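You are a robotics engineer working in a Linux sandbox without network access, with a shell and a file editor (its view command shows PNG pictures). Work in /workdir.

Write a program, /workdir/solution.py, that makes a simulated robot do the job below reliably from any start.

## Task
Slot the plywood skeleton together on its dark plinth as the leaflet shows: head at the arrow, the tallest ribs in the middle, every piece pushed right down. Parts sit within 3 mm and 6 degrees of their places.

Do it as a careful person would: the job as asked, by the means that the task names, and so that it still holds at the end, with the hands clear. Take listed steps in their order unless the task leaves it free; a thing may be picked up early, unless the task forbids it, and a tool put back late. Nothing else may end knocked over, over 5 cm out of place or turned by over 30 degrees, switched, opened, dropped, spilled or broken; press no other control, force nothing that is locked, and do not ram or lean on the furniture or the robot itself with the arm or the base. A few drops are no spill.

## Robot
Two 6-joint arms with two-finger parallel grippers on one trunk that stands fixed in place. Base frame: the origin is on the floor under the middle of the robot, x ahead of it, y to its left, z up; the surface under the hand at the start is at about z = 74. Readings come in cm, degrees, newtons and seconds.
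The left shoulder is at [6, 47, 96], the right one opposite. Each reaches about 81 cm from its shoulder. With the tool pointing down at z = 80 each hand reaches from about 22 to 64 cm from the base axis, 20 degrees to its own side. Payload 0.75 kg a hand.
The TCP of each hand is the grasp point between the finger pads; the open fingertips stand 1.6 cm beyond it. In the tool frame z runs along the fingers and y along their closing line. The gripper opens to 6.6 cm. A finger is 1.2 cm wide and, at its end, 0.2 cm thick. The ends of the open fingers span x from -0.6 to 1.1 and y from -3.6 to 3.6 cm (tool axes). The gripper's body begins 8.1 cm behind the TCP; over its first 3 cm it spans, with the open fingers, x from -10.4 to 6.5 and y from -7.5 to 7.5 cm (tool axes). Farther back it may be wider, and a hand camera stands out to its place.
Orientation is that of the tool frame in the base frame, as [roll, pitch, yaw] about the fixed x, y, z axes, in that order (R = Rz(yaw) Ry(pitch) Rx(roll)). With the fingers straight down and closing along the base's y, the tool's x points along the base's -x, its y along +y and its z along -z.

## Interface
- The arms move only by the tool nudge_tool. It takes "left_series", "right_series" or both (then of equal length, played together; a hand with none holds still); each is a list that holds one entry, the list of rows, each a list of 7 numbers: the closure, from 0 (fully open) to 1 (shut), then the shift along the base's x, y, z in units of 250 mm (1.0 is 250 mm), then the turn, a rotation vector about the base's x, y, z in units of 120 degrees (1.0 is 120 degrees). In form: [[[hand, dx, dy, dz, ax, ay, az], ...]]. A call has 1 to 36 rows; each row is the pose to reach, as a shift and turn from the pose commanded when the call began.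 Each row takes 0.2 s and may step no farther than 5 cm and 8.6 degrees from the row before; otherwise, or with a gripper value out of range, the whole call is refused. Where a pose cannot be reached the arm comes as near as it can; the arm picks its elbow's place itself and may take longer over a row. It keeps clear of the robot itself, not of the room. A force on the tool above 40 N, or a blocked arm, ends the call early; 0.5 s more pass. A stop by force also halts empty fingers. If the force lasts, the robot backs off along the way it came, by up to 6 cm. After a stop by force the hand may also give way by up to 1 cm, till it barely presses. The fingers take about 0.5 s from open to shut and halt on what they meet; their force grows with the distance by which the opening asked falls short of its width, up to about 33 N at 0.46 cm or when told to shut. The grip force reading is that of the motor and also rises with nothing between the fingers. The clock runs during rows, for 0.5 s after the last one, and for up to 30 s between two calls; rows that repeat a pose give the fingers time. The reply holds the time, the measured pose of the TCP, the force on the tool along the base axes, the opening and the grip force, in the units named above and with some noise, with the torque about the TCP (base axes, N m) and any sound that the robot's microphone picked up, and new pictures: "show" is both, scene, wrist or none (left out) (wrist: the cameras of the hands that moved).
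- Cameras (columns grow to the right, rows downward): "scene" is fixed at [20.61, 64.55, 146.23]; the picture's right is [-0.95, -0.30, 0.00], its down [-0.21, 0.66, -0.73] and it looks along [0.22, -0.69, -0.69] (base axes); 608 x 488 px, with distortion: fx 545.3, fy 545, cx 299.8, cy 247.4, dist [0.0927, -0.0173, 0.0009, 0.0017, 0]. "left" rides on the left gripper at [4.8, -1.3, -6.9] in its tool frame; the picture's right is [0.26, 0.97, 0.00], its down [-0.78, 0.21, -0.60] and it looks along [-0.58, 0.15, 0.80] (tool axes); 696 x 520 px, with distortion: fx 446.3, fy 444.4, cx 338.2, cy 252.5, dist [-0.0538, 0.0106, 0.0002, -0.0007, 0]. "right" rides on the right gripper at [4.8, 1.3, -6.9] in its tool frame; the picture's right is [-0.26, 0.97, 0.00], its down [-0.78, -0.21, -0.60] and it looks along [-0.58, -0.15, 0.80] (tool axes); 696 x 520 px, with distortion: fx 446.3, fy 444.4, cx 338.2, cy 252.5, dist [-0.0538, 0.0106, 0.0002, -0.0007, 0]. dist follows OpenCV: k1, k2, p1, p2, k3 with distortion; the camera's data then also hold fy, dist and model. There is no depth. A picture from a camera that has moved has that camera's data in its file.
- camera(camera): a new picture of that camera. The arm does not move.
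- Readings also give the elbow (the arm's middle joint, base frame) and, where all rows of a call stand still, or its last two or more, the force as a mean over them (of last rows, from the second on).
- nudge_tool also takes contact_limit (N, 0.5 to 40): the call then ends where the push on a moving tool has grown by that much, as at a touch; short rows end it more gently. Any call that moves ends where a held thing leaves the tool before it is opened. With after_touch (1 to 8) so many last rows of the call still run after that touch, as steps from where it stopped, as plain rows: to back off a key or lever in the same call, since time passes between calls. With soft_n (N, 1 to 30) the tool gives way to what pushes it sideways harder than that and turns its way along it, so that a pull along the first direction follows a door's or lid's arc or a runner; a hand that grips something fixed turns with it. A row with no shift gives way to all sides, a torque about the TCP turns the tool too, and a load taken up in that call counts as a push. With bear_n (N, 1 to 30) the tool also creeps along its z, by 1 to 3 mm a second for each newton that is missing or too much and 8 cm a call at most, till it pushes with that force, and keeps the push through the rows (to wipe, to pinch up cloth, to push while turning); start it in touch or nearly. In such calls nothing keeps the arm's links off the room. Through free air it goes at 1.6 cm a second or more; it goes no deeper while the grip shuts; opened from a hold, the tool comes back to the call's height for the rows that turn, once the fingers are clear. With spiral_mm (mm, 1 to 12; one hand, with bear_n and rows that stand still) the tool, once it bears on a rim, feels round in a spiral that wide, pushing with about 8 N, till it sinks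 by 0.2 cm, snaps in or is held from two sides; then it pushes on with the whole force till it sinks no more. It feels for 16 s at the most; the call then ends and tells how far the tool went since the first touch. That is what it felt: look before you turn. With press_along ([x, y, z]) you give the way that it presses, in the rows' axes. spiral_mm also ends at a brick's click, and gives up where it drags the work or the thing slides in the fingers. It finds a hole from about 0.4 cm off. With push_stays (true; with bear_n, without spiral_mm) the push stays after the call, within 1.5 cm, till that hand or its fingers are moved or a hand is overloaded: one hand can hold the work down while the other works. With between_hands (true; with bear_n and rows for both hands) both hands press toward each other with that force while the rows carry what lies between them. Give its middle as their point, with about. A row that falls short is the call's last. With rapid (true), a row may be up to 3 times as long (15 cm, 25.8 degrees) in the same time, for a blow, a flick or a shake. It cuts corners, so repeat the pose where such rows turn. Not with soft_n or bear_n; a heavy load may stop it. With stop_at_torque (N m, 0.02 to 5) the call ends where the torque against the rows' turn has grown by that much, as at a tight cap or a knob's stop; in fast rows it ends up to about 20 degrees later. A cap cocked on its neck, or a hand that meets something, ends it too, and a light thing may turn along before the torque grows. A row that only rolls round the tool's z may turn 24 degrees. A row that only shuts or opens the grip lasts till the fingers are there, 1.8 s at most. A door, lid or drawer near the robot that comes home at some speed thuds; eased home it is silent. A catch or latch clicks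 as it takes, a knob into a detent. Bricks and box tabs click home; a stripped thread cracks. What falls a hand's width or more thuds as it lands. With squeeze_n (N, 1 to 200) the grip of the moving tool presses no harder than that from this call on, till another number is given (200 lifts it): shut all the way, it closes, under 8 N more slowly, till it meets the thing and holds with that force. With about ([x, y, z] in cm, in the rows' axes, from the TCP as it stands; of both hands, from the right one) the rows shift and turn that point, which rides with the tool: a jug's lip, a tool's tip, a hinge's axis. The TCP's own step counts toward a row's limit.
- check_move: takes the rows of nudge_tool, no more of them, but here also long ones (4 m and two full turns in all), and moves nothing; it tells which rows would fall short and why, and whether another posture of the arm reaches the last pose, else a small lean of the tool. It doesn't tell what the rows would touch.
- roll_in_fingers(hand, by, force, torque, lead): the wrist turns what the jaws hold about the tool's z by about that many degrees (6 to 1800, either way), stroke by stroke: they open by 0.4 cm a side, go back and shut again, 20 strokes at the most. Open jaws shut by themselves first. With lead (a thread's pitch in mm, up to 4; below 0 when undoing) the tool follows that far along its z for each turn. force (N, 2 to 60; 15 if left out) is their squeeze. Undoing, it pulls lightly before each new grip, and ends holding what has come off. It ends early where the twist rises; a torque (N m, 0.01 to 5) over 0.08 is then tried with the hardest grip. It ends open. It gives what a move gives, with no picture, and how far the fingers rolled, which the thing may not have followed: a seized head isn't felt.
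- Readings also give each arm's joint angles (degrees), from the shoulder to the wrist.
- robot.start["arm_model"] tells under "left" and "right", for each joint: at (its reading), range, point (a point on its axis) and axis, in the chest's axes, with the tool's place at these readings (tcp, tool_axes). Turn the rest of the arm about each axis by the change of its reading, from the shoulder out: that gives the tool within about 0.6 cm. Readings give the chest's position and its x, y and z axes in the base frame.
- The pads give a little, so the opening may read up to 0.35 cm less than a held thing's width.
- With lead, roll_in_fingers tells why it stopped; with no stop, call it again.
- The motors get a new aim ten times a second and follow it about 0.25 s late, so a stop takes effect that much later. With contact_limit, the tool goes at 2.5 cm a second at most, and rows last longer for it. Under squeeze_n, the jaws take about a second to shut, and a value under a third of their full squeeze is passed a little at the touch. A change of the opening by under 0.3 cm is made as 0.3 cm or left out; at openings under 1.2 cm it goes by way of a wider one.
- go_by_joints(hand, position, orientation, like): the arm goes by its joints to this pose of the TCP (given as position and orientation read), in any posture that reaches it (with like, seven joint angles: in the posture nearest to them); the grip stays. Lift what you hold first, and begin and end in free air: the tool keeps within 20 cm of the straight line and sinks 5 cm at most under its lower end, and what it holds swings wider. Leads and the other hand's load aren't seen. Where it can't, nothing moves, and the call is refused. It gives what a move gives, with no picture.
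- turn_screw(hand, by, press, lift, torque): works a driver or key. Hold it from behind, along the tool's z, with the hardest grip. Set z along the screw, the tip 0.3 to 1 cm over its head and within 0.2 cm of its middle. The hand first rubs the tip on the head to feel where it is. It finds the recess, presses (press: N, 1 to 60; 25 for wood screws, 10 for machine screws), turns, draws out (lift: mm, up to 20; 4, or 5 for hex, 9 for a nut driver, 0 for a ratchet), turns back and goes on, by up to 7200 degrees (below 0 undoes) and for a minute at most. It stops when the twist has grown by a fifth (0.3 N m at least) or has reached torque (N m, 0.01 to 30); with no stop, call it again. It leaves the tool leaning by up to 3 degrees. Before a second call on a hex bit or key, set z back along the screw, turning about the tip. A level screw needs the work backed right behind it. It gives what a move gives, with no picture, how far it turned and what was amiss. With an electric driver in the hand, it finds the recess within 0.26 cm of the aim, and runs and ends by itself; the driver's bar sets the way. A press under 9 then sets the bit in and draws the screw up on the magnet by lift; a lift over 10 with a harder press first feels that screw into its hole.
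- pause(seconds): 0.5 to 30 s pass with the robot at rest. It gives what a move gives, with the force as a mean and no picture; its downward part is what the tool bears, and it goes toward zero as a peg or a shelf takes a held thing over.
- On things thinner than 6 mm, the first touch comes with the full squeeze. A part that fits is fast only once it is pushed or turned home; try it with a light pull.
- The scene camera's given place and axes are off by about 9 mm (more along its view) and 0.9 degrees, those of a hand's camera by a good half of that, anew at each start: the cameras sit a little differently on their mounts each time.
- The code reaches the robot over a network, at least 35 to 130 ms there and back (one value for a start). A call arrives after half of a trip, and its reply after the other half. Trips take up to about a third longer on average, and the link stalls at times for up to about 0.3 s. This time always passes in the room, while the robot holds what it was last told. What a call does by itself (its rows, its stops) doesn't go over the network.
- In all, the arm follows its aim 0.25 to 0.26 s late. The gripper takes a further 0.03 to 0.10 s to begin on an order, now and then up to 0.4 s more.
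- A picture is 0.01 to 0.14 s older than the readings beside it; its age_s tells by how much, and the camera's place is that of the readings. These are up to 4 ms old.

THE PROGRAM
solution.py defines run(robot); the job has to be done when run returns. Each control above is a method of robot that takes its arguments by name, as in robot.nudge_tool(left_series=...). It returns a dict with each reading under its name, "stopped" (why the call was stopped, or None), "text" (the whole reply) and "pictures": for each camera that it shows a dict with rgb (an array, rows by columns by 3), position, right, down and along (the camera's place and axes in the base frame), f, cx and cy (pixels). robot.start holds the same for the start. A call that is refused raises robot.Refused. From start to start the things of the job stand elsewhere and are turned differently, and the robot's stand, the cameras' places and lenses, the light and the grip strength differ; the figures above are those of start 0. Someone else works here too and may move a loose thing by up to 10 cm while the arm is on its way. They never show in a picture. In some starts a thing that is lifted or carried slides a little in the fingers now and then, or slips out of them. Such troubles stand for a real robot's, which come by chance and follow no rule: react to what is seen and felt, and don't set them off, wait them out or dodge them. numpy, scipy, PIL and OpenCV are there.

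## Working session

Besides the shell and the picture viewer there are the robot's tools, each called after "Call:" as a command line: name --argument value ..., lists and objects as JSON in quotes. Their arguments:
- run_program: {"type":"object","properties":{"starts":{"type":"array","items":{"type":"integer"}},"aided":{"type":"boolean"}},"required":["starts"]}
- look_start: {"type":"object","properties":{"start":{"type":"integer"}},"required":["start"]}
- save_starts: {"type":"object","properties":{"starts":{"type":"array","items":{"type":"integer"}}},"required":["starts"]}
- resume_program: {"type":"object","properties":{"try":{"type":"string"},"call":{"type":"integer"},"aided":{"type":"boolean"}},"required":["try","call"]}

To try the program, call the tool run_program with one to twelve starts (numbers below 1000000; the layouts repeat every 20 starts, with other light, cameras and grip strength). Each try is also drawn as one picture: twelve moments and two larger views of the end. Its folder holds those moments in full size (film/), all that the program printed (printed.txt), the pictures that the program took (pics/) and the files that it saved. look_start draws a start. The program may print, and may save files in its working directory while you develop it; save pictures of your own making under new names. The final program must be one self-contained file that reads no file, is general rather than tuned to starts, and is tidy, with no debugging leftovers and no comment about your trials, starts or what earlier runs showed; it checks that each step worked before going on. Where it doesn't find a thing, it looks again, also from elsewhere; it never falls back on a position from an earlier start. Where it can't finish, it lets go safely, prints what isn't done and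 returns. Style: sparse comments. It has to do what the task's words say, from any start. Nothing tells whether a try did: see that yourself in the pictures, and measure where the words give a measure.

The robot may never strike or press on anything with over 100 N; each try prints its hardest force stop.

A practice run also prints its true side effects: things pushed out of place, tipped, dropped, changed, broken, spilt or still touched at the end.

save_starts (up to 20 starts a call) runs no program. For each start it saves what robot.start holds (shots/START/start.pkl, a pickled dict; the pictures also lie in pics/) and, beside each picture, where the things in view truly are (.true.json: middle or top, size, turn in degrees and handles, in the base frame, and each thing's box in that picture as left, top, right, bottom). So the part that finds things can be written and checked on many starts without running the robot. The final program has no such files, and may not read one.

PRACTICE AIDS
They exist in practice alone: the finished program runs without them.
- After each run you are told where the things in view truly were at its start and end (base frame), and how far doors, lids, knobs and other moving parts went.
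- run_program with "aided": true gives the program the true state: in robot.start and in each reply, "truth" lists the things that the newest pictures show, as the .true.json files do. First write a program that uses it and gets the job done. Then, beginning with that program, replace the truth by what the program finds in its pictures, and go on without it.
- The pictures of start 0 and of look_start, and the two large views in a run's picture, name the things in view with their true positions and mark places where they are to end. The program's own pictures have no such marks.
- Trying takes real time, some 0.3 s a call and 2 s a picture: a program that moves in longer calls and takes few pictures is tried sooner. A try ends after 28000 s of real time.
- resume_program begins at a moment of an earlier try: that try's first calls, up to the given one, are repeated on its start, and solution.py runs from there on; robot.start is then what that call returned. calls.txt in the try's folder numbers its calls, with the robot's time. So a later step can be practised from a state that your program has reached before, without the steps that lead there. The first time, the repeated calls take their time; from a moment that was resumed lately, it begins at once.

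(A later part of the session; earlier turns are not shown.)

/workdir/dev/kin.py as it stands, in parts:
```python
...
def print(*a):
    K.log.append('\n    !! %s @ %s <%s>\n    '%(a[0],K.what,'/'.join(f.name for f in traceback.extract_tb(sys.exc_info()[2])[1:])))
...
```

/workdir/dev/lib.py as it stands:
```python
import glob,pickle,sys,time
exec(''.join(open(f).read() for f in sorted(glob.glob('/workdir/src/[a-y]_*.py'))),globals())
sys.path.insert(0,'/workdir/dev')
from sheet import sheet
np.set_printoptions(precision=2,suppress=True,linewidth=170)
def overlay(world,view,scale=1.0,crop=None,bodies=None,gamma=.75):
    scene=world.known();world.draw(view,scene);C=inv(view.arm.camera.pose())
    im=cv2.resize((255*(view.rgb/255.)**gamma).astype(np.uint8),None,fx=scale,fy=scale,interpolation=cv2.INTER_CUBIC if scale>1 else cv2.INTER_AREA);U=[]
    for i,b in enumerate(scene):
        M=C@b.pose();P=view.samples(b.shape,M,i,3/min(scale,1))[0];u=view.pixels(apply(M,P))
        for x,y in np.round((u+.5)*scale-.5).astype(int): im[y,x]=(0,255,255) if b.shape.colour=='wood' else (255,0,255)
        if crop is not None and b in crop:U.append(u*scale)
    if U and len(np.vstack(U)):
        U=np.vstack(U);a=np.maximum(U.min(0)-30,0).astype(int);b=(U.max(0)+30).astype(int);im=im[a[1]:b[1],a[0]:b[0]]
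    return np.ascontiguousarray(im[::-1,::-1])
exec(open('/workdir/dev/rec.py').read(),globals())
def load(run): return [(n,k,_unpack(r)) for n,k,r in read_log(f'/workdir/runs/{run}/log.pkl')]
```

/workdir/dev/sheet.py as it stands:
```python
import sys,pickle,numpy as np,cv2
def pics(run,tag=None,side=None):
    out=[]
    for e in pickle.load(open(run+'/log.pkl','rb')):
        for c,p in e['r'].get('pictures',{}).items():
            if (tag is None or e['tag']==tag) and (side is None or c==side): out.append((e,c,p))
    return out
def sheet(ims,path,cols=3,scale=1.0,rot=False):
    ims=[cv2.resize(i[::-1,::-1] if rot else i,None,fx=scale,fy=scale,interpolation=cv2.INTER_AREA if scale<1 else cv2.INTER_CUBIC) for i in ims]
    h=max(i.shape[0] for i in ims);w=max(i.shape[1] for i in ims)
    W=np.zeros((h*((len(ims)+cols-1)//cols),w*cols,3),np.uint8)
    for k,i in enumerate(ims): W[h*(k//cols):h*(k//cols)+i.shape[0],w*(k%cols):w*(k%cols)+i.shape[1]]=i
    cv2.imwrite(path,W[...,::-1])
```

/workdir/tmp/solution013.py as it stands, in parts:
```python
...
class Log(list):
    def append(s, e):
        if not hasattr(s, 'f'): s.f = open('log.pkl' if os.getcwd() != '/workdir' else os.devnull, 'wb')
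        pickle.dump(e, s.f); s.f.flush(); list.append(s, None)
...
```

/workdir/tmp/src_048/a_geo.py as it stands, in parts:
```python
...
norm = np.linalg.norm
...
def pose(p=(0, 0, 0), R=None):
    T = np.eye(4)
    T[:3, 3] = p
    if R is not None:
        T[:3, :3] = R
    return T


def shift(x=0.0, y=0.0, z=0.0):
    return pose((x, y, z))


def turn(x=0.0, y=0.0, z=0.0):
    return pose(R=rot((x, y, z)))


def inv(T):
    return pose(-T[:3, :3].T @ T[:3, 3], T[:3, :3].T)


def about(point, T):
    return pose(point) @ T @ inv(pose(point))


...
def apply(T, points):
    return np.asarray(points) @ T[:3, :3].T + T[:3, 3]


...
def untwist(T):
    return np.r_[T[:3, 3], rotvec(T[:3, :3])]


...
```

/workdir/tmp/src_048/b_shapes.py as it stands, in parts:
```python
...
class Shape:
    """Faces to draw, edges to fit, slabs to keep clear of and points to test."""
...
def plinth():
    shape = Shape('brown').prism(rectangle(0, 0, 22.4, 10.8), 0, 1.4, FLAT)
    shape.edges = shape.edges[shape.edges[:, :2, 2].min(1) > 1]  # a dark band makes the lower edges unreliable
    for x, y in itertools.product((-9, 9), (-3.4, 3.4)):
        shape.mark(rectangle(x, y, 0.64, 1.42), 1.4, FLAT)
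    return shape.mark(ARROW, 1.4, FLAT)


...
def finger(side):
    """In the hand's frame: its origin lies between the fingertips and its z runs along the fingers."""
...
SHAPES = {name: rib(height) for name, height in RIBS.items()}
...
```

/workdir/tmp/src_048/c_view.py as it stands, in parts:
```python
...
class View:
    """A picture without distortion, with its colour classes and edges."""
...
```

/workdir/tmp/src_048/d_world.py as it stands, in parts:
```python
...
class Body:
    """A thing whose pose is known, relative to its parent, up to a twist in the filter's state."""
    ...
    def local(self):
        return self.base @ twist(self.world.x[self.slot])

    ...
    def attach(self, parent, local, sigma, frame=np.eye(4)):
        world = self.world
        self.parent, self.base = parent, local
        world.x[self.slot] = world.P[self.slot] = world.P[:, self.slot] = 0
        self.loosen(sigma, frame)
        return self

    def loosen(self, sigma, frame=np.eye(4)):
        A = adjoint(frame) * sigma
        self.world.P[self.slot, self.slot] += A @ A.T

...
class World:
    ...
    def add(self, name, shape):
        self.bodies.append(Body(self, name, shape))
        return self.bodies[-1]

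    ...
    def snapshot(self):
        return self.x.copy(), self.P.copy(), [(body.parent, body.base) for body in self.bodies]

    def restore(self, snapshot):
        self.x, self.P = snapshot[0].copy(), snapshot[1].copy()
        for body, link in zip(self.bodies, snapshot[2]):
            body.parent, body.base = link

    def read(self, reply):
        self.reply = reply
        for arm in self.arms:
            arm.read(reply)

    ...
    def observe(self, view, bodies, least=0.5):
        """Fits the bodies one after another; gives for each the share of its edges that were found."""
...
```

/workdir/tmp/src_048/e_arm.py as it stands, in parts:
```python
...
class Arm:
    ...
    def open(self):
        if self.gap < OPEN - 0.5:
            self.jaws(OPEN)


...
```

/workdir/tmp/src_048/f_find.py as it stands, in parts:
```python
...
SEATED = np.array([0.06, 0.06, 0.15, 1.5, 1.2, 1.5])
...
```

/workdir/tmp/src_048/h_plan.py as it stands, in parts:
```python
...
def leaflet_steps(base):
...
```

```bash
cd /workdir; cat src/g_room.py
```

```text
# ---------------------------------------------------------------- ways through the room

class Room:
    """What an arm has to keep clear of."""

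    def __init__(self, arm, without=(), alone=False, moved=()):
        world, other = arm.world, arm.world.other(arm)
        poses = {body: body.pose() for body in world.known() if body.parent is not arm and body not in without}
        poses.update(moved)
        things = [(body.shape, T) for body, T in poses.items()] + [(TRUNK, np.eye(4))]
        self.things = [(shape, inv(T)) for shape, T in things]
        corners = [apply(T, np.vstack([face for face, _ in shape.faces])) for shape, T in things]
        self.boxes = np.array([(c.min(0), c.max(0)) for c in corners]).reshape(-1, 2, 3)
        self.floor = world.table.pose()[2, 3]
        self.wood = np.vstack([(0, 0, 0)] + [apply(T, shape.points) for shape, T in things if shape.colour == 'wood'])
        self.top = max(self.floor + 13, self.wood[:, 2].max())
        self.arm, self.others = arm, []
        if not alone:
            self.avoid(other, [other.q])

    def avoid(self, other, postures, thickness=2.5, cloud=None):
        cloud = other.cloud() if cloud is None else cloud
        hands = np.vstack([apply(other.hand(q)[0], cloud) for q in postures])
        links = np.vstack([other.links(q) for q in postures])
        self.others = [(cKDTree(hands), thickness), (cKDTree(links), 4.5 + thickness)]

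    def apart(self, q):
        """How far the arm's links keep from the other arm, and its wrist from the robot's chest."""
        links = self.arm.links(q)
        gaps = [tree.query(links)[0].min() - thickness - 4.5 for tree, thickness in self.others]
        return min([links[-1, 0] - 2] + gaps)

    def admits(self, T, spare=0):
        """Whether the arm reaches the pose with its links clear of the other arm."""
        return (q := self.arm.reach(T)) is not None and self.apart(q) > spare

    def clearance(self, T, cloud, within=4.0):
        """The room round the hand in that pose. The pieces' tips are thin enough to pass between its points."""
        points, wood = apply(T, cloud), apply(inv(T), self.wood)[:, None]
        tips = np.maximum(PALM[:, 0] - wood, wood - PALM[:, 1]).max(2).min()
        least = min(within, tips, points[:, 2].min() - self.floor)
        near = ((self.boxes[:, 0] < points.max(0) + least) & (self.boxes[:, 1] > points.min(0) - least)).all(1)
        for i in np.flatnonzero(near):
            low, high = self.boxes[i]
            close = points[((points > low - max(least, 0)) & (points < high + max(least, 0))).all(1)]
            if len(close):
                least = min(least, self.things[i][0].distance(apply(self.things[i][1], close), max(least, 0.01)))
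        for tree, thickness in self.others:
            least = min(least, tree.query(points[::2], distance_upper_bound=within + thickness)[0].min() - thickness)
        return least


def within_reach(arm, T, allowed=0.0):
    """The pose, drawn toward the shoulder if it lies too far out."""
    way = apply(T, WRIST) - arm.pivots[1]
    far = np.sqrt(max(max(LONGEST - 1.5, allowed) ** 2 - way[2] ** 2, 100))
    return pose(way * (1, 1, 0) * min(far / norm(way[:2]) - 1, 0)) @ T


def climb(arm, room, cloud, q, start):
    """The least room on a way up from q, and its postures. It sets out by steps of `start` and swerves for room."""
    def step(x, y):
        way = shift(x, y) @ pose(start if len(postures) < 4 else (0, 0, 2.5))
        after = arm.solve(within_reach(arm, way @ T, arm.stretch(T)), postures[-1])[0]
        free = [room.clearance(arm.hand(q)[0], cloud, 2.4) for q in ((postures[-1] + after) / 2, after)]
        return min(free[0] + 0.2 * free[1], 1.2 * free[1]) - 0.1 * np.hypot(x, y), min(free), after

    postures, least = [q], 2.4
    while len(postures) < 12 and least > -0.3:
        T = arm.hand(postures[-1])[0]
        if apply(T, cloud)[:, 2].min() >= room.top + 7:
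            break
        steps = [step(0, 0)]
        steps += [step(x, y) for x, y in ((0.7, 0), (-0.7, 0), (0, 0.7), (0, -0.7)) if steps[0][1] < 2.3]
        _, free, after = max(steps, key=lambda item: item[0])
        postures, least = postures + [after], min(least, free)
    return least, postures


def way_up(arm, room, cloud, q):
    """The climb from q, aslant if there is no room straight up, and how low the hand reaches in each posture."""
    climbs = [climb(arm, room, cloud, q, (0, 0, 2.5))]
    if climbs[0][0] < min(0.8, room.clearance(arm.hand(q)[0], cloud)):
        climbs += [climb(arm, room, cloud, q, rot((0, 0, yaw)) @ (2, 0, 1.3)) for yaw in range(0, 360, 30)]
    postures = max(climbs, key=lambda item: item[0])[1]
    return postures, np.array([apply(arm.hand(q)[0], cloud)[:, 2].min() for q in postures])


def routes(arm, end, room, cloud):
    """Lists of postures from here to the end, the better ones first. A load is carried as low as may be."""
    distance = norm(offset(arm.pose(), arm.hand(end)[0]) * (1, 1, 0.3, 0.2, 0.2, 0.2))
    if distance < 10:
        yield [arm.q, end]
    climbs, random = [way_up(arm, room, cloud, q) for q in (arm.q, end)], np.random.default_rng(0)

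    def up_to(level):
        return [postures[:1 + (bottoms < level).sum()] for postures, bottoms in climbs]

    low = np.arange(max(bottoms[0] for _, bottoms in climbs) - 0.5, room.top + 7, 2.5)
    for level in [*low[:9 * bool(arm.load())], room.top + 2, room.top + 6, *low]:
        out, back = up_to(level)
        yield out + back[::-1]
    for _ in range(40):
        ends, aside = up_to(room.top + random.uniform(-8, 8)), pose(random.normal((-6, 8 * arm.sign, 2), (7, 7, 3)))
        middle = [arm.solve(within_reach(arm, aside @ arm.hand(way[-1])[0]), way[-1])[0] for way in ends]
        yield ends[0] + middle + ends[1][::-1]


def paced(arm, corners, room, cloud, margins, wanted):
    """Rows of joint angles through the corners, shorter where things are near; None if the way is not free."""
    marks = np.array([apply(arm.hand(q)[0], box((0, 6), (0, 6), (0, -20))) for q in corners])
    lengths = np.maximum(norm(np.diff(marks, axis=0), axis=2).max(1), abs(np.diff(corners, axis=0)).max(1) / 2.2)
    along = np.r_[0, np.cumsum(lengths + 1e-6)]
    path, s, step = [], 0, 0.8
    while s < along[-1]:
        s = min(s + step, along[-1])
        path.append(np.array([np.interp(s, along, angles) for angles in np.transpose(corners)]))
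        free = min(room.clearance(arm.hand(path[-1])[0], cloud), room.apart(path[-1]))
        if free < min(wanted, margins[0] - 0.25 + 0.1 * s, margins[1] - 0.25 + 0.1 * (along[-1] - s)):
            return None
        step = min(np.clip(free, 0.8, 3.4), step + 0.7, 0.8 + 0.4 * (along[-1] - s))
    return path


def free_way(arm, goal, thickness=2.5):
    end, other = arm.reach(goal, 0.3), arm.world.other(arm)
    if end is None:
        raise Trouble(f'the {arm.side} arm cannot reach there')
    room, cloud = Room(arm, alone=True), arm.sweep()
    room.avoid(other, [other.q], thickness)
    margins = [min(room.clearance(T, cloud), room.apart(q)) for T, q in ((arm.pose(), arm.q), (goal, end))]
    for wanted, give in ((1.8, 0), (0.65, 0.3)):
        for corners in routes(arm, end, room, cloud):
            if path := paced(arm, corners, room, cloud, np.subtract(margins, give), wanted):
                return path


def get_clear(arm):
    """Shifts the hand out of a cramped spot to a higher one with room above it; tells whether there is a way."""
    room, cloud, start = Room(arm), arm.cloud(), arm.pose()
    steps = [step for step in itertools.product((-1, 0, 1), repeat=3) if 0 < norm(step) < 1.5]
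    queue, seen = [(0, (0, 0, 0), -9, [])], set()
    while queue and len(seen) < 2000:
        cost, cell, least, way = heapq.heappop(queue)
        if cell in seen:
            continue
        seen.add(cell)
        T = pose(np.multiply(cell, 0.7)) @ start
        if (free := room.clearance(T, cloud, 1)) < least or way and not room.admits(T):
            continue
        if cell[2] > 3 and all(room.clearance(raised(T, h), cloud, 1) > 0.8 for h in range(8)):
            arm.follow([pose(np.multiply(passed, 0.7)) @ start for passed in way])
            return True
        for step in steps:
            toll = norm(step) * (1 + 12 * max(0.7 - free, 0) ** 2) - 0.95 * step[2]
            ahead = tuple(np.add(cell, step))
            heapq.heappush(queue, (cost + toll, ahead, min(free - 0.03, 0.1), way + [ahead]))
    return False


def travel(arm, goal):
    if not (path := free_way(arm, goal) or free_way(arm, goal, 1.3) or get_clear(arm) and free_way(arm, goal, 1.3)):
        raise Trouble(f'the {arm.side} arm finds no free way')
    arm.learn_aim(arm.glide(path))


def first_free(arm, poses, room, cloud, wanted):
    for T in (within_reach(arm, T) if arm.reach(T) is None else T for T in poses):
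        if room.clearance(T, cloud) > wanted and arm.reach(T) is not None:
            return T
    raise Trouble(f'the {arm.side} arm finds no room there')


def park(arm):
    """Sends the arm off to the side; the other one goes first if it bars the way."""
    def rest(mover):
        return hand_at((30, 34 * mover.sign, 103), -25 * mover.sign, 5)

    for mover in (arm, arm.world.other(arm)):
        if min(arm.miss(rest(arm)), mover.miss(rest(mover))) > 3 and (path := free_way(mover, rest(mover))):
            mover.glide(path)
    if arm.miss(rest(arm)) > 3:
        travel(arm, rest(arm))


def make_way(arm, poses):
    """Sends the other arm off if it stands near the way through these poses."""
    room, cloud = Room(arm, arm.world.bodies), arm.cloud()
    postures = [arm.q] + [arm.solve(within_reach(arm, raised(T, h)), arm.home)[0] for T in poses for h in (10, 0)]
    passed = [q for a, b in zip(postures, postures[1:]) for q in np.linspace(a, b, 5)[1:]]
    if min(min(room.clearance(arm.hand(q)[0], cloud, 2), room.apart(q)) for q in passed) < 2:
        park(arm.world.other(arm))


def looking_at(arm, point, yaw, dip, distance):
    """The hand's pose that shows the point a little below the open fingers."""
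    camera = pose(point) @ turn(z=yaw) @ turn(y=90 + dip) @ shift(z=-distance) @ turn(y=-7) @ turn(z=90)
    return camera @ inv(arm.camera.local())


def vantages(arm, frame, subjects, keep_off=(), unlike=()):
    """Free poses from which the camera measures the subjects at the frame, above all along its y; the best first.

    The other hand is to pass the poses `keep_off`, and is taken to stand at the first of them.
    """
    world, other, point = arm.world, arm.world.other(arm), frame[:3, 3]
    room, cloud, scene = Room(arm), arm.cloud(), world.known()
    room.avoid(other, [other.q] + [other.solve(T, other.q)[0] for T in keep_off])
    ground = room.boxes[[shape.colour in ('grey', 'brown', 'wood') for shape, _ in room.things], :, 1]
    way = point - arm.pivots[1]
    ahead, options = np.arctan2(way[1], way[0]) / RAD, []

    def free(T):
        P = apply(T, cloud)
        unknown = (P[:, 1] < ground.min()) | (P[:, 1] > ground.max())
        high = (P[unknown, 2] > room.floor + 13).all()
        return high and room.clearance(T, cloud, 2.1) > 2 and room.admits(T, 2)

    for asides, dips in ((range(-60, 61, 20), (28, 42, 58)), (range(-50, 51, 20), (21, 35, 50))):
        for aside, dip in itertools.product(asides, dips) if len(options) < 6 else ():
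            poses = (looking_at(arm, point, ahead + aside, dip, distance) for distance in (15, 18, 22, 27, 33, 40))
            options += itertools.islice(filter(free, poses), 1)
    stand = next(iter(keep_off), other.pose())
    poses = [stand @ body.local() if body.parent is other else body.pose() for body in scene]
    items = [(body.shape, T) for body, T in zip(scene, poses)] + other.pieces(stand)
    wooden = np.array([shape.colour == 'wood' for shape, _ in items] + [False] * 4)

    def doubt(T):
        to_camera, view, total = inv(T @ arm.camera.local()), arm.view, 0
        view.render([(shape, to_camera @ M) for shape, M in items + arm.pieces(T)])
        for group in subjects:
            information = np.diag(np.repeat((10.0, 0.2), 3))
            for i in map(scene.index, group):
                P, N, bare = view.samples(items[i][0], to_camera @ poses[i], i, real=False)
                if len(P) >= 20:
                    u, G = view.motion(apply(inv(frame) @ poses[i], P), to_camera @ frame)
                    G, weight = (G * N[..., None]).sum(1), np.where(wooden[view.at(view.item, u + 2 * N)], 0.2, 1)
                    information += without_swell(G, weight * 4 / max(1, len(P) / 100), bare).T @ G
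            total += np.diag(np.linalg.inv(information)) @ (0.4, 1, 0.4, 0.001, 0.001, 0.001)
        eye = inv(to_camera @ frame)[:3, 3]
        edge_on = ramp(abs(eye[1]) / norm(eye), 0.3, 0.12)
        return total * (1 + 2 * edge_on) * 3 ** sum(norm(offset(T, old)[3:]) < 25 for old in unlike)

    return sorted(options, key=doubt)


def take_vantage(arm, poses):
    """Goes to the first of the poses that has a free way, and gives it."""
    for T in poses[:4]:
        if path := free_way(arm, T) or free_way(arm, T, 1.3):
            arm.learn_aim(arm.glide(path))
            arm.open()
            return [T]
    return []
```

```bash
cd /workdir; cat src/[a-y]_*.py > solution.py; python -m py_compile solution.py; wc solution.py; grep -nE "open\(|pickle|import os|Dbg|truth|start ?[0-9]|TODO" solution.py; cp solution.py tmp/final_051.py; ls runs/051_start141; ls runs/051_start141/film | tail -5; ls runs/051_start141/pics | tail -4
```

```text
  2220  13317 106566 solution.py
888:    def open(self):
1492:            arm.open()
1767:    arm.open()
2040:                arm.open()
calls.txt
film
film.png
log.pkl
pics
printed.txt
see
solution.py
states.pkl
trace.txt
07_455s.png
08_573s.png
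09_707s.png
10_969s.png
11_1043s.png
716_right.json
716_right.png
718_right.json
718_right.png
```

Call:
run_program --starts '[153,154,155,156,157,158,159]'

```text
start 153: the program ran to its end; ended at 1029 s after 652 calls; force stops 0; side effects: none; picture: runs/052_start153/film.png
truly, at the start (base frame, cm): dark plinth middle [48.2, 7.3, 74.7], turned -98.0 degrees; pair of legs middle [32.0, 6.2, 78.0], turned -89.0 degrees; pair of legs middle [32.3, 0.5, 78.0], turned -92.0 degrees; backbone middle [59.3, 7.6, 77.0], turned -92.0 degrees; shortest rib middle [31.6, 24.2, 78.0], turned -89.0 degrees; short rib middle [31.9, -13.9, 78.9], turned -92.0 degrees; tall rib middle [31.8, 13.4, 79.8], turned -89.0 degrees; tallest rib middle [31.4, 31.4, 80.7], turned -89.0 degrees; tallest rib middle [32.1, -6.7, 80.7], turned -92.0 degrees; tall rib middle [31.8, -17.5, 79.8], turned -92.0 degrees; short rib middle [31.7, 17.0, 78.9], turned -89.0 degrees; shortest rib middle [31.9, 9.8, 78.0], turned -89.0 degrees; tail bone middle [31.5, 27.8, 76.5], turned -89.0 degrees; tail bone middle [32.0, -10.3, 76.5], turned -92.0 degrees; neck crosspiece middle [32.2, -3.1, 75.9], turned -92.0 degrees; skull half middle [31.6, 20.6, 76.3], turned 1.0 degrees
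truly, at the end (base frame, cm): dark plinth middle [48.2, 7.3, 74.7], turned -98.0 degrees; pair of legs middle [47.0, -1.6, 78.0], turned -98.0 degrees; pair of legs middle [49.3, 16.3, 78.0], turned -97.0 degrees; backbone middle [48.0, 6.2, 80.8], turned -97.0 degrees; shortest rib middle [49.1, 14.3, 81.5], turned -98.0 degrees; short rib middle [47.5, 2.4, 82.4], turned -97.0 degrees; tall rib middle [48.6, 10.3, 83.3], turned -98.0 degrees; tallest rib middle [48.0, 6.3, 84.2], turned -97.0 degrees; tallest rib middle [48.3, 8.3, 84.2], turned -97.0 degrees; tall rib middle [47.8, 4.4, 83.3], turned -97.0 degrees; short rib middle [48.8, 12.3, 82.4], turned -98.0 degrees; shortest rib middle [47.3, 0.4, 81.5], turned -97.0 degrees; tail bone middle [46.7, -4.2, 81.2], turned -97.0 degrees; tail bone middle [46.4, -6.6, 80.2], turned -98.0 degrees; neck crosspiece middle [49.9, 20.6, 82.6], turned -97.0 degrees; skull half middle [51.4, 21.7, 83.3], turned -97.0 degrees
The skeleton is complete.

start 154: the program ran to its end; ended at 1097 s after 677 calls; force stops 0; side effects: none; picture: runs/052_start154/film.png
truly, at the start (base frame, cm): dark plinth middle [47.9, -4.1, 74.7], turned -90.0 degrees; pair of legs middle [34.2, 5.7, 78.0], turned -92.0 degrees; pair of legs middle [34.4, -10.5, 78.0], turned -90.0 degrees; backbone middle [58.6, 5.4, 77.0], turned -96.0 degrees; shortest rib middle [34.8, 23.7, 78.0], turned -92.0 degrees; short rib middle [34.5, -24.9, 78.9], turned -90.0 degrees; tall rib middle [34.4, 12.9, 79.8], turned -92.0 degrees; tallest rib middle [35.1, 30.9, 80.7], turned -92.0 degrees; tallest rib middle [34.4, -17.7, 80.7], turned -90.0 degrees; tall rib middle [34.5, -28.5, 79.8], turned -90.0 degrees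; short rib middle [34.6, 16.5, 78.9], turned -92.0 degrees; shortest rib middle [34.3, 9.3, 78.0], turned -92.0 degrees; tail bone middle [35.0, 27.3, 76.5], turned -92.0 degrees; tail bone middle [34.5, -21.3, 76.5], turned -90.0 degrees; neck crosspiece middle [34.4, -14.1, 75.9], turned -90.0 degrees; skull half middle [34.7, 20.1, 76.3], turned -2.0 degrees
truly, at the end (base frame, cm): dark plinth middle [47.9, -4.1, 74.7], turned -90.0 degrees; pair of legs middle [48.0, 5.0, 78.0], turned -90.0 degrees; pair of legs middle [47.9, -13.0, 78.0], turned -90.0 degrees; backbone middle [47.9, -5.3, 80.8], turned -90.0 degrees; shortest rib middle [47.9, -11.0, 81.5], turned -91.0 degrees; short rib middle [47.9, -9.1, 82.4], turned -92.0 degrees; tall rib middle [48.0, -1.1, 83.3], turned -91.0 degrees; tallest rib middle [47.9, -3.1, 84.2], turned -90.0 degrees; tallest rib middle [47.9, -5.0, 84.2], turned -90.0 degrees; tall rib middle [47.9, -7.0, 83.3], turned -90.0 degrees; short rib middle [48.0, 0.9, 82.4], turned -91.0 degrees; shortest rib middle [48.0, 2.9, 81.5], turned -90.0 degrees; tail bone middle [47.9, -15.7, 81.2], turned -90.0 degrees; tail bone middle [47.8, -18.0, 80.2], turned -90.0 degrees; neck crosspiece middle [48.0, 9.3, 82.6], turned -88.0 degrees; skull half middle [46.6, 10.5, 83.3], turned -88.0 degrees
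The skeleton is complete.

start 155: the program ran to its end; ended at 1099 s after 700 calls; force stops 0; side effects: none; picture: runs/052_start155/film.png
truly, at the start (base frame, cm): dark plinth middle [47.5, -8.0, 74.7], turned -93.0 degrees; pair of legs middle [34.9, -5.4, 78.0], turned -85.0 degrees; pair of legs middle [33.5, -11.8, 78.0], turned -88.0 degrees; backbone middle [60.0, -10.7, 77.0], turned -96.0 degrees; shortest rib middle [33.3, 12.6, 78.0], turned -85.0 degrees; short rib middle [34.1, -26.2, 78.9], turned -88.0 degrees; tall rib middle [34.2, 1.8, 79.8], turned -85.0 degrees; tallest rib middle [32.7, 19.7, 80.7], turned -85.0 degrees; tallest rib middle [33.8, -19.0, 80.7], turned -88.0 degrees; tall rib middle [34.2, -29.8, 79.8], turned -88.0 degrees; short rib middle [33.9, 5.4, 78.9], turned -85.0 degrees; shortest rib middle [34.5, -1.8, 78.0], turned -85.0 degrees; tail bone middle [33.0, 16.2, 76.5], turned -85.0 degrees; tail bone middle [33.9, -22.6, 76.5], turned -88.0 degrees; neck crosspiece middle [33.7, -15.4, 75.9], turned -88.0 degrees; skull half middle [33.5, 9.0, 76.3], turned 5.0 degrees
truly, at the end (base frame, cm): dark plinth middle [47.5, -8.0, 74.7], turned -93.0 degrees; pair of legs middle [48.0, 0.9, 78.0], turned -93.0 degrees; pair of legs middle [47.0, -17.0, 78.0], turned -93.0 degrees; backbone middle [47.4, -9.2, 80.8], turned -93.0 degrees; shortest rib middle [47.9, -1.1, 81.5], turned -93.0 degrees; short rib middle [47.2, -13.0, 82.4], turned -94.0 degrees; tall rib middle [47.7, -5.1, 83.3], turned -94.0 degrees; tallest rib middle [47.5, -7.0, 84.2], turned -93.0 degrees; tallest rib middle [47.4, -9.1, 84.2], turned -94.0 degrees; tall rib middle [47.3, -11.0, 83.3], turned -93.0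 degrees; short rib middle [47.8, -3.1, 82.4], turned -93.0 degrees; shortest rib middle [47.1, -15.0, 81.5], turned -93.0 degrees; tail bone middle [46.8, -19.6, 81.2], turned -93.0 degrees; tail bone middle [46.7, -22.0, 80.2], turned -93.0 degrees; neck crosspiece middle [48.3, 5.3, 82.6], turned -94.0 degrees; skull half middle [47.0, 6.6, 83.3], turned -94.0 degrees
The skeleton is complete.

start 156: the program ran to its end; ended at 1032 s after 624 calls; force stops 0; side effects: none; picture: runs/052_start156/film.png
truly, at the start (base frame, cm): dark plinth middle [42.6, -4.6, 74.7], turned -100.0 degrees; pair of legs middle [27.9, 6.4, 78.0], turned -87.0 degrees; pair of legs middle [28.2, -4.8, 78.0], turned -94.0 degrees; backbone middle [54.4, 0.1, 77.0], turned -97.0 degrees; shortest rib middle [26.9, 24.4, 78.0], turned -87.0 degrees; short rib middle [27.1, -19.1, 78.9], turned -94.0 degrees; tall rib middle [27.5, 13.6, 79.8], turned -87.0 degrees; tallest rib middle [26.5, 31.6, 80.7], turned -87.0 degrees; tallest rib middle [27.6, -12.0, 80.7], turned -94.0 degrees; tall rib middle [26.8, -22.7, 79.8], turned -94.0 degrees; short rib middle [27.3, 17.2, 78.9], turned -87.0 degrees; shortest rib middle [27.7, 10.0, 78.0], turned -87.0 degrees; tail bone middle [26.7, 28.0, 76.5], turned -87.0 degrees; tail bone middle [27.4, -15.6, 76.5], turned -94.0 degrees; neck crosspiece middle [27.9, -8.4, 75.9], turned -94.0 degrees; skull half middle [27.0, 20.8, 76.3], turned 3.0 degrees
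truly, at the end (base frame, cm): dark plinth middle [42.6, -4.6, 74.7], turned -100.0 degrees; pair of legs middle [41.1, -13.5, 78.0], turned -100.0 degrees; pair of legs middle [44.2, 4.2, 78.0], turned -100.0 degrees; backbone middle [42.5, -5.8, 80.8], turned -100.0 degrees; shortest rib middle [41.5, -11.5, 81.5], turned 80.0 degrees; short rib middle [41.8, -9.6, 82.4], turned -99.0 degrees; tall rib middle [43.2, -1.7, 83.3], turned -99.0 degrees; tallest rib middle [42.8, -3.7, 84.2], turned -100.0 degrees; tallest rib middle [42.5, -5.6, 84.2], turned -100.0 degrees; tall rib middle [42.2, -7.6, 83.3], turned -100.0 degrees; short rib middle [43.5, 0.3, 82.4], turned -99.0 degrees; shortest rib middle [43.8, 2.3, 81.5], turned 80.0 degrees; tail bone middle [40.7, -16.1, 81.2], turned -99.0 degrees; tail bone middle [40.3, -18.5, 80.2], turned -100.0 degrees; neck crosspiece middle [44.9, 8.5, 82.6], turned -100.0 degrees; skull half middle [43.7, 10.0, 83.3], turned -100.0 degrees
The skeleton is complete.

start 157: the program ran to its end; ended at 961 s after 605 calls; force stops 0; side effects: none; picture: runs/052_start157/film.png
truly, at the start (base frame, cm): dark plinth middle [43.9, 1.1, 74.7], turned -94.0 degrees; pair of legs middle [30.7, 7.1, 78.0], turned -84.0 degrees; pair of legs middle [28.1, -0.7, 78.0], turned -92.0 degrees; backbone middle [55.8, 6.8, 77.0], turned -91.0 degrees; shortest rib middle [28.9, 25.0, 78.0], turned -84.0 degrees; short rib middle [27.5, -15.1, 78.9], turned -92.0 degrees; tall rib middle [30.0, 14.3, 79.8], turned -84.0 degrees; tallest rib middle [28.1, 32.2, 80.7], turned -84.0 degrees; tallest rib middle [27.8, -7.9, 80.7], turned -92.0 degrees; tall rib middle [27.4, -18.7, 79.8], turned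 -92.0 degrees; short rib middle [29.6, 17.9, 78.9], turned -84.0 degrees; shortest rib middle [30.3, 10.7, 78.0], turned -84.0 degrees; tail bone middle [28.5, 28.6, 76.5], turned -84.0 degrees; tail bone middle [27.6, -11.5, 76.5], turned -92.0 degrees; neck crosspiece middle [27.9, -4.3, 75.9], turned -92.0 degrees; skull half middle [29.2, 21.4, 76.3], turned 6.0 degrees
truly, at the end (base frame, cm): dark plinth middle [43.9, 1.1, 74.7], turned -94.0 degrees; pair of legs middle [43.2, -7.9, 78.0], turned -94.0 degrees; pair of legs middle [44.6, 10.1, 78.0], turned -94.0 degrees; backbone middle [43.8, -0.1, 80.8], turned -94.0 degrees; shortest rib middle [43.3, -5.9, 81.5], turned 86.0 degrees; short rib middle [43.5, -3.9, 82.4], turned -94.0 degrees; tall rib middle [44.1, 4.1, 83.3], turned -95.0 degrees; tallest rib middle [43.8, 0.1, 84.2], turned -94.0 degrees; tallest rib middle [44.0, 2.1, 84.2], turned -94.0 degrees; tall rib middle [43.7, -1.9, 83.3], turned -94.0 degrees; short rib middle [44.3, 6.1, 82.4], turned -95.0 degrees; shortest rib middle [44.4, 8.1, 81.5], turned -94.0 degrees; tail bone middle [43.0, -10.5, 81.2], turned -95.0 degrees; tail bone middle [42.8, -12.9, 80.2], turned -94.0 degrees; neck crosspiece middle [44.9, 14.4, 82.6], turned -94.0 degrees; skull half middle [46.4, 15.5, 83.3], turned -95.0 degrees
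The skeleton is complete.

start 158: the program ran to its end; ended at 990 s after 624 calls; force stops 0; side effects: none; picture: runs/052_start158/film.png
truly, at the start (base frame, cm): dark plinth middle [47.5, 2.0, 74.7], turned -98.0 degrees; pair of legs middle [32.2, 8.5, 78.0], turned -90.0 degrees; pair of legs middle [32.2, 0.4, 78.0], turned -91.0 degrees; backbone middle [59.3, 3.3, 77.0], turned -93.0 degrees; shortest rib middle [32.2, 26.5, 78.0], turned -90.0 degrees; short rib middle [31.9, -14.0, 78.9], turned -91.0 degrees; tall rib middle [32.2, 15.7, 79.8], turned -90.0 degrees; tallest rib middle [32.2, 33.7, 80.7], turned -90.0 degrees; tallest rib middle [32.0, -6.8, 80.7], turned -91.0 degrees; tall rib middle [31.8, -17.6, 79.8], turned -91.0 degrees; short rib middle [32.2, 19.3, 78.9], turned -90.0 degrees; shortest rib middle [32.2, 12.1, 78.0], turned -90.0 degrees; tail bone middle [32.2, 30.1, 76.5], turned -90.0 degrees; tail bone middle [32.0, -10.4, 76.5], turned -91.0 degrees; neck crosspiece middle [32.1, -3.2, 75.9], turned -91.0 degrees; skull half middle [32.1, 22.9, 76.3], turned 0.0 degrees
truly, at the end (base frame, cm): dark plinth middle [47.5, 2.0, 74.7], turned -98.0 degrees; pair of legs middle [46.3, -6.9, 78.0], turned -98.0 degrees; pair of legs middle [48.8, 10.9, 78.0], turned -98.0 degrees; backbone middle [47.4, 0.8, 80.8], turned -98.0 degrees; shortest rib middle [48.5, 9.0, 81.5], turned -98.0 degrees; short rib middle [46.9, -2.9, 82.4], turned -99.0 degrees; tall rib middle [47.9, 5.0, 83.3], turned -98.0 degrees; tallest rib middle [47.7, 3.0, 84.2], turned -98.0 degrees; tallest rib middle [47.4, 1.1, 84.2], turned -98.0 degrees; tall rib middle [47.1, -0.9, 83.3], turned -98.0 degrees;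 short rib middle [48.2, 7.0, 82.4], turned -98.0 degrees; shortest rib middle [46.6, -4.9, 81.5], turned -101.0 degrees; tail bone middle [45.9, -9.5, 81.2], turned -98.0 degrees; tail bone middle [45.6, -11.8, 80.2], turned -98.0 degrees; neck crosspiece middle [49.4, 15.3, 82.6], turned -95.0 degrees; skull half middle [48.1, 16.6, 83.3], turned -95.0 degrees
The skeleton is complete.

start 159: the program ran to its end; ended at 1045 s after 653 calls; force stops 0; side effects: none; picture: runs/052_start159/film.png
truly, at the start (base frame, cm): dark plinth middle [42.2, -6.1, 74.7], turned -82.0 degrees; pair of legs middle [28.8, -5.3, 78.0], turned -86.0 degrees; pair of legs middle [27.0, -19.9, 78.0], turned -87.0 degrees; backbone middle [56.1, -8.4, 77.0], turned -102.0 degrees; shortest rib middle [27.5, 12.6, 78.0], turned -86.0 degrees; short rib middle [27.9, -34.3, 78.9], turned -87.0 degrees; tall rib middle [28.3, 1.9, 79.8], turned -86.0 degrees; tallest rib middle [27.0, 19.8, 80.7], turned -86.0 degrees; tallest rib middle [27.4, -27.1, 80.7], turned -87.0 degrees; tall rib middle [28.1, -37.9, 79.8], turned -87.0 degrees; short rib middle [28.0, 5.5, 78.9], turned -86.0 degrees; shortest rib middle [28.5, -1.7, 78.0], turned -86.0 degrees; tail bone middle [27.2, 16.2, 76.5], turned -86.0 degrees; tail bone middle [27.6, -30.7, 76.5], turned -87.0 degrees; neck crosspiece middle [27.2, -23.5, 75.9], turned -87.0 degrees; skull half middle [27.7, 9.1, 76.3], turned 4.0 degrees
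truly, at the end (base frame, cm): dark plinth middle [42.2, -6.1, 74.7], turned -82.0 degrees; pair of legs middle [43.3, -15.0, 78.0], turned -83.0 degrees; pair of legs middle [41.0, 2.8, 78.0], turned -82.0 degrees; backbone middle [42.3, -7.3, 80.8], turned -82.0 degrees; shortest rib middle [41.2, 0.8, 81.5], turned 97.0 degrees; short rib middle [42.8, -11.0, 82.4], turned -82.0 degrees; tall rib middle [41.7, -3.1, 83.3], turned -83.0 degrees; tallest rib middle [42.0, -5.1, 84.2], turned -83.0 degrees; tallest rib middle [42.3, -7.1, 84.2], turned -83.0 degrees; tall rib middle [42.5, -9.1, 83.3], turned -82.0 degrees; short rib middle [41.5, -1.1, 82.4], turned -83.0 degrees; shortest rib middle [43.1, -13.0, 81.5], turned -83.0 degrees; tail bone middle [43.6, -17.6, 81.2], turned -83.0 degrees; tail bone middle [44.0, -20.0, 80.2], turned -82.0 degrees; neck crosspiece middle [40.4, 7.2, 82.6], turned -81.0 degrees; skull half middle [41.5, 8.6, 83.3], turned -81.0 degrees
The skeleton is complete.
```

```bash
cd /workdir; cat > dev/measure.py <<'EOF'
# measures the finished skeleton in a clean run's last pictures
exec(open('/workdir/dev/lib.py').read(),globals())
import json,re
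PL={0:(47.2,-5.7,-96),1:(42.8,-9,-87),2:(51.9,-4.1,-89),3:(41.6,5.8,-87),4:(48.8,11.8,-94),5:(43.5,-4.3,-87),6:(48.3,-4.1,-84),7:(42.2,5.4,-97),8:(43.3,5.8,-97),9:(47.5,-13.7,-99),10:(48.8,-6.3,-95),11:(48.1,-12,-82),12:(42.1,.5,-83),13:(48.2,7.3,-98),14:(47.9,-4.1,-90),15:(47.5,-8,-93),16:(42.6,-4.6,-100),17:(43.9,1.1,-94),18:(47.5,2,-98),19:(42.2,-6.1,-82)}
class Eye:
    def __init__(s,w,T,sign):
        s.camera=Body(w,'camera').attach(None,T,(1.2,1.2,1.2,3,3,3));s.sign=sign;s.f=[finger(1),finger(-1)]
    def pieces(s):
        a=s.sign;R=np.array([[.26*a,.97,0],[-.78,.21*a,-.6],[-.58,.15*a,.8]]).T
        H=s.camera.pose()@inv(pose((4.4,-1.26*a,-8.435),Rotation.from_matrix(R).as_matrix()))
        return [(f,H@shift(y=k*3.3)) for k,f in zip((1,-1),s.f)]
class None_:
    def pieces(s): return []
def measure(d,show=False):
    start=int(d.split('start')[1]);x,y,a=PL[start%20]
    w=World.__new__(World);w.x,w.P,w.bodies,w.arms=np.zeros(0),np.zeros((0,0)),[],[];w.other=lambda a:None_()
    w.table=Body(w,'table').attach(None,shift(z=74),np.zeros(6))
    base=w.add('plinth',plinth()).attach(w.table,shift(x,y)@turn(z=a),np.zeros(6))
    places=[p for s in leaflet_steps(base) for p in s]
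    for i,p in enumerate(places):
        p.body=w.add(p.name,SHAPES[p.name]).attach(base,p.nominal@about(p.seat,turn(y=-4*(i>13))),np.zeros(6))
    views=[]
    for f in sorted(glob.glob(d+'/pics/*.json'),key=lambda f:int(f.split('/')[-1].split('_')[0]))[-4:]:
        j=json.load(open(f));j=j.get('camera',j) if isinstance(j.get('camera'),dict) else j
        j['rgb']=cv2.imread(f[:-4]+'png')[...,::-1].copy();v=View(j)
        v.arm=Eye(w,pose(j['position'],Rotation.from_matrix(np.c_[j['right'],j['down'],j['along']]).as_matrix()),1 if 'left' in f else -1);views.append(v)
    whole=Shape('wood')
    for p in places:
        T=p.body.local();E=p.body.shape.edges
        whole.edges=np.r_[whole.edges,np.concatenate([apply(T,E[:,:2]),E[:,2:]@T[:3,:3].T],1)];whole.points=np.r_[whole.points,apply(T,p.body.shape.points)]
        whole.faces+=[(apply(T,c),T[:3,:3]@n) for c,n in p.body.shape.faces]
    parts=w.bodies[1:];all_=w.add('all',whole).attach(base,np.eye(4),np.array([.06,.06,.02,.3,.1,.3]));w.bodies=[base,all_]
    good=[]
    for v in views:
        best=(0,None);before=w.snapshot()
        for k in range(8):
            r=np.random.default_rng(k);w.x[v.arm.camera.slot]=r.normal(0,1,6)*(.5,.5,.5,2,2,2)*(k>0)
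            s=w.observe(v,[all_],.3)[all_] or 0
            if s>best[0]: best=s,w.snapshot()
            w.restore(before)
            if s>.6: break
        if best[1]:
            x0=best[1][0];w.x=x0.copy();w.x[all_.slot]=0;c=v.arm.camera;c.attach(None,c.local(),(.3,.3,.3,.7,.7,.7));good.append(v)
    w.bodies=[base]+parts
    for p in places: p.body.loosen(SEATED*1.5,pose(p.seat))
    seen=np.zeros(16)
    for rep in range(2):
        for v in sorted(good,key=lambda v:v.arm.camera.pose()[2,2]):
            s=w.observe(v,w.bodies);seen=np.maximum(seen,[s[p.body] or 0 for p in places])
        if not rep:
            for p in places: p.body.attach(base,p.body.local(),SEATED,pose(p.seat))
            for v in good: c=v.arm.camera;c.attach(None,c.local(),(.2,.2,.2,.5,.5,.5))
    E=np.array([untwist(about(-np.array([0,0,p.body.shape.height/2]),inv(p.nominal)@p.body.local())) for p in places])
    D=norm(E[:,:3],axis=1)*10;A=norm(E[:,3:],axis=1)
    print(d.split('/')[-1],'views',len(good),'least fit %.2f@%d'%(seen.min(),seen.argmin()),'mm %.1f@%d deg %.1f@%d'%(D.max(),D.argmax(),A[:14].max(),A[:14].argmax()),'skulls',E[14,3:].round(1),E[15,3:].round(1),A[14:].round(1),flush=True)
    return cv2.resize(views[2].rgb[::-1,::-1],None,fx=.5,fy=.5,interpolation=cv2.INTER_AREA),cv2.resize(views[1].rgb[::-1,::-1],None,fx=.5,fy=.5,interpolation=cv2.INTER_AREA)
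ims=[im for pat in sys.argv[1:] for d in sorted(glob.glob('/workdir/runs/'+pat)) for im in measure(d)]
ims+=[0*ims[0]]*(-len(ims)%4)
cv2.imwrite('/workdir/tmp/a.png',np.vstack([np.hstack(ims[i:i+4]) for i in range(0,len(ims),4)])[...,::-1])
EOF
cat $(ls runs/052_start153/pics/*.json | tail -1) | head -c 600; echo; python dev/measure.py '052*'
```

```text
{"position": [38.75, -7.04, 93.45], "right": [-0.361, 0.9279, 0.0933], "down": [0.7614, 0.2355, 0.6041], "along": [0.5386, 0.2891, -0.7915], "f": 446.3, "cx": 338.2, "cy": 252.5, "fy": 444.4, "dist": [-0.0538, 0.0106, 0.0002, -0.0007, 0], "model": "radial", "age_s": 0.023}
052_start153 views 4 least fit 0.85@7 mm 1.7@9 deg 4.2@9 skulls [ 0.9 -5.4  0.3] [ 1.  -5.4  0.4] [5.5 5.5]
052_start154 views 4 least fit 0.79@4 mm 2.0@4 deg 3.0@13 skulls [ 0.2 -3.5  2.7] [-0.4 -2.1 -0.8] [4.5 2.3]
052_start155 views 4 least fit 0.75@6 mm 0.9@14 deg 3.0@13 skulls [-0.3 -5.3 -0.3] [ 0.4 -5.2 -1.1] [5.3 5.4]
052_start156 views 4 least fit 0.87@15 mm 0.9@15 deg 2.9@13 skulls [ 0.  -5.3  0.4] [-0.2 -5.5  0.1] [5.4 5.5]
052_start157 views 4 least fit 0.84@13 mm 0.8@15 deg 3.1@13 skulls [ 0.1 -5.5 -0.1] [-0.6 -5.9 -0.4] [5.5 5.9]
052_start158 views 4 least fit 0.74@3 mm 1.9@5 deg 3.4@10 skulls [-0.5 -3.8  2.7] [-0.6 -2.4 -0.8] [4.7 2.6]
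052_start159 views 4 least fit 0.72@6 mm 4.0@6 deg 7.8@6 skulls [ 0.9 -4.6  1.5] [ 1.  -4.9  1.4] [4.9 5.2]
```

View /workdir/runs/052_start158/film.png

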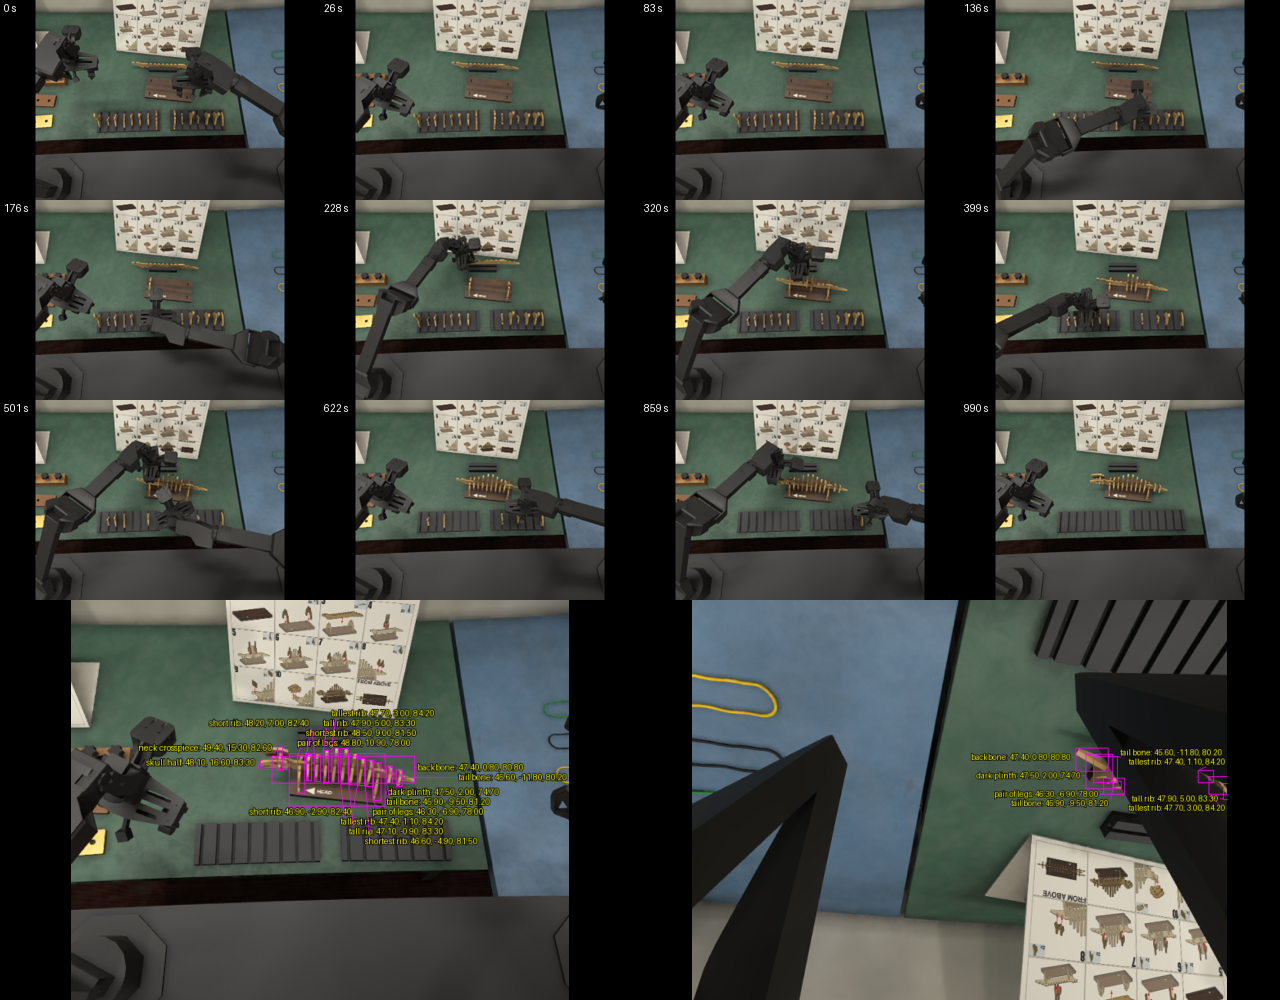

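```bash
cd /workdir; python - <<'EOF'
import glob,cv2,numpy as np
fs=sorted(glob.glob('runs/052_start159/pics/*.png'),key=lambda f:int(f.split('/')[-1].split('_')[0]))[-4:]
ims=[(255*(cv2.imread(f)[::-1,::-1]/255.)**.8).astype(np.uint8) for f in fs]
cv2.imwrite('tmp/b.png',np.vstack([np.hstack(ims[:2]),np.hstack(ims[2:])]))
EOF
```

```text
(no output)
```

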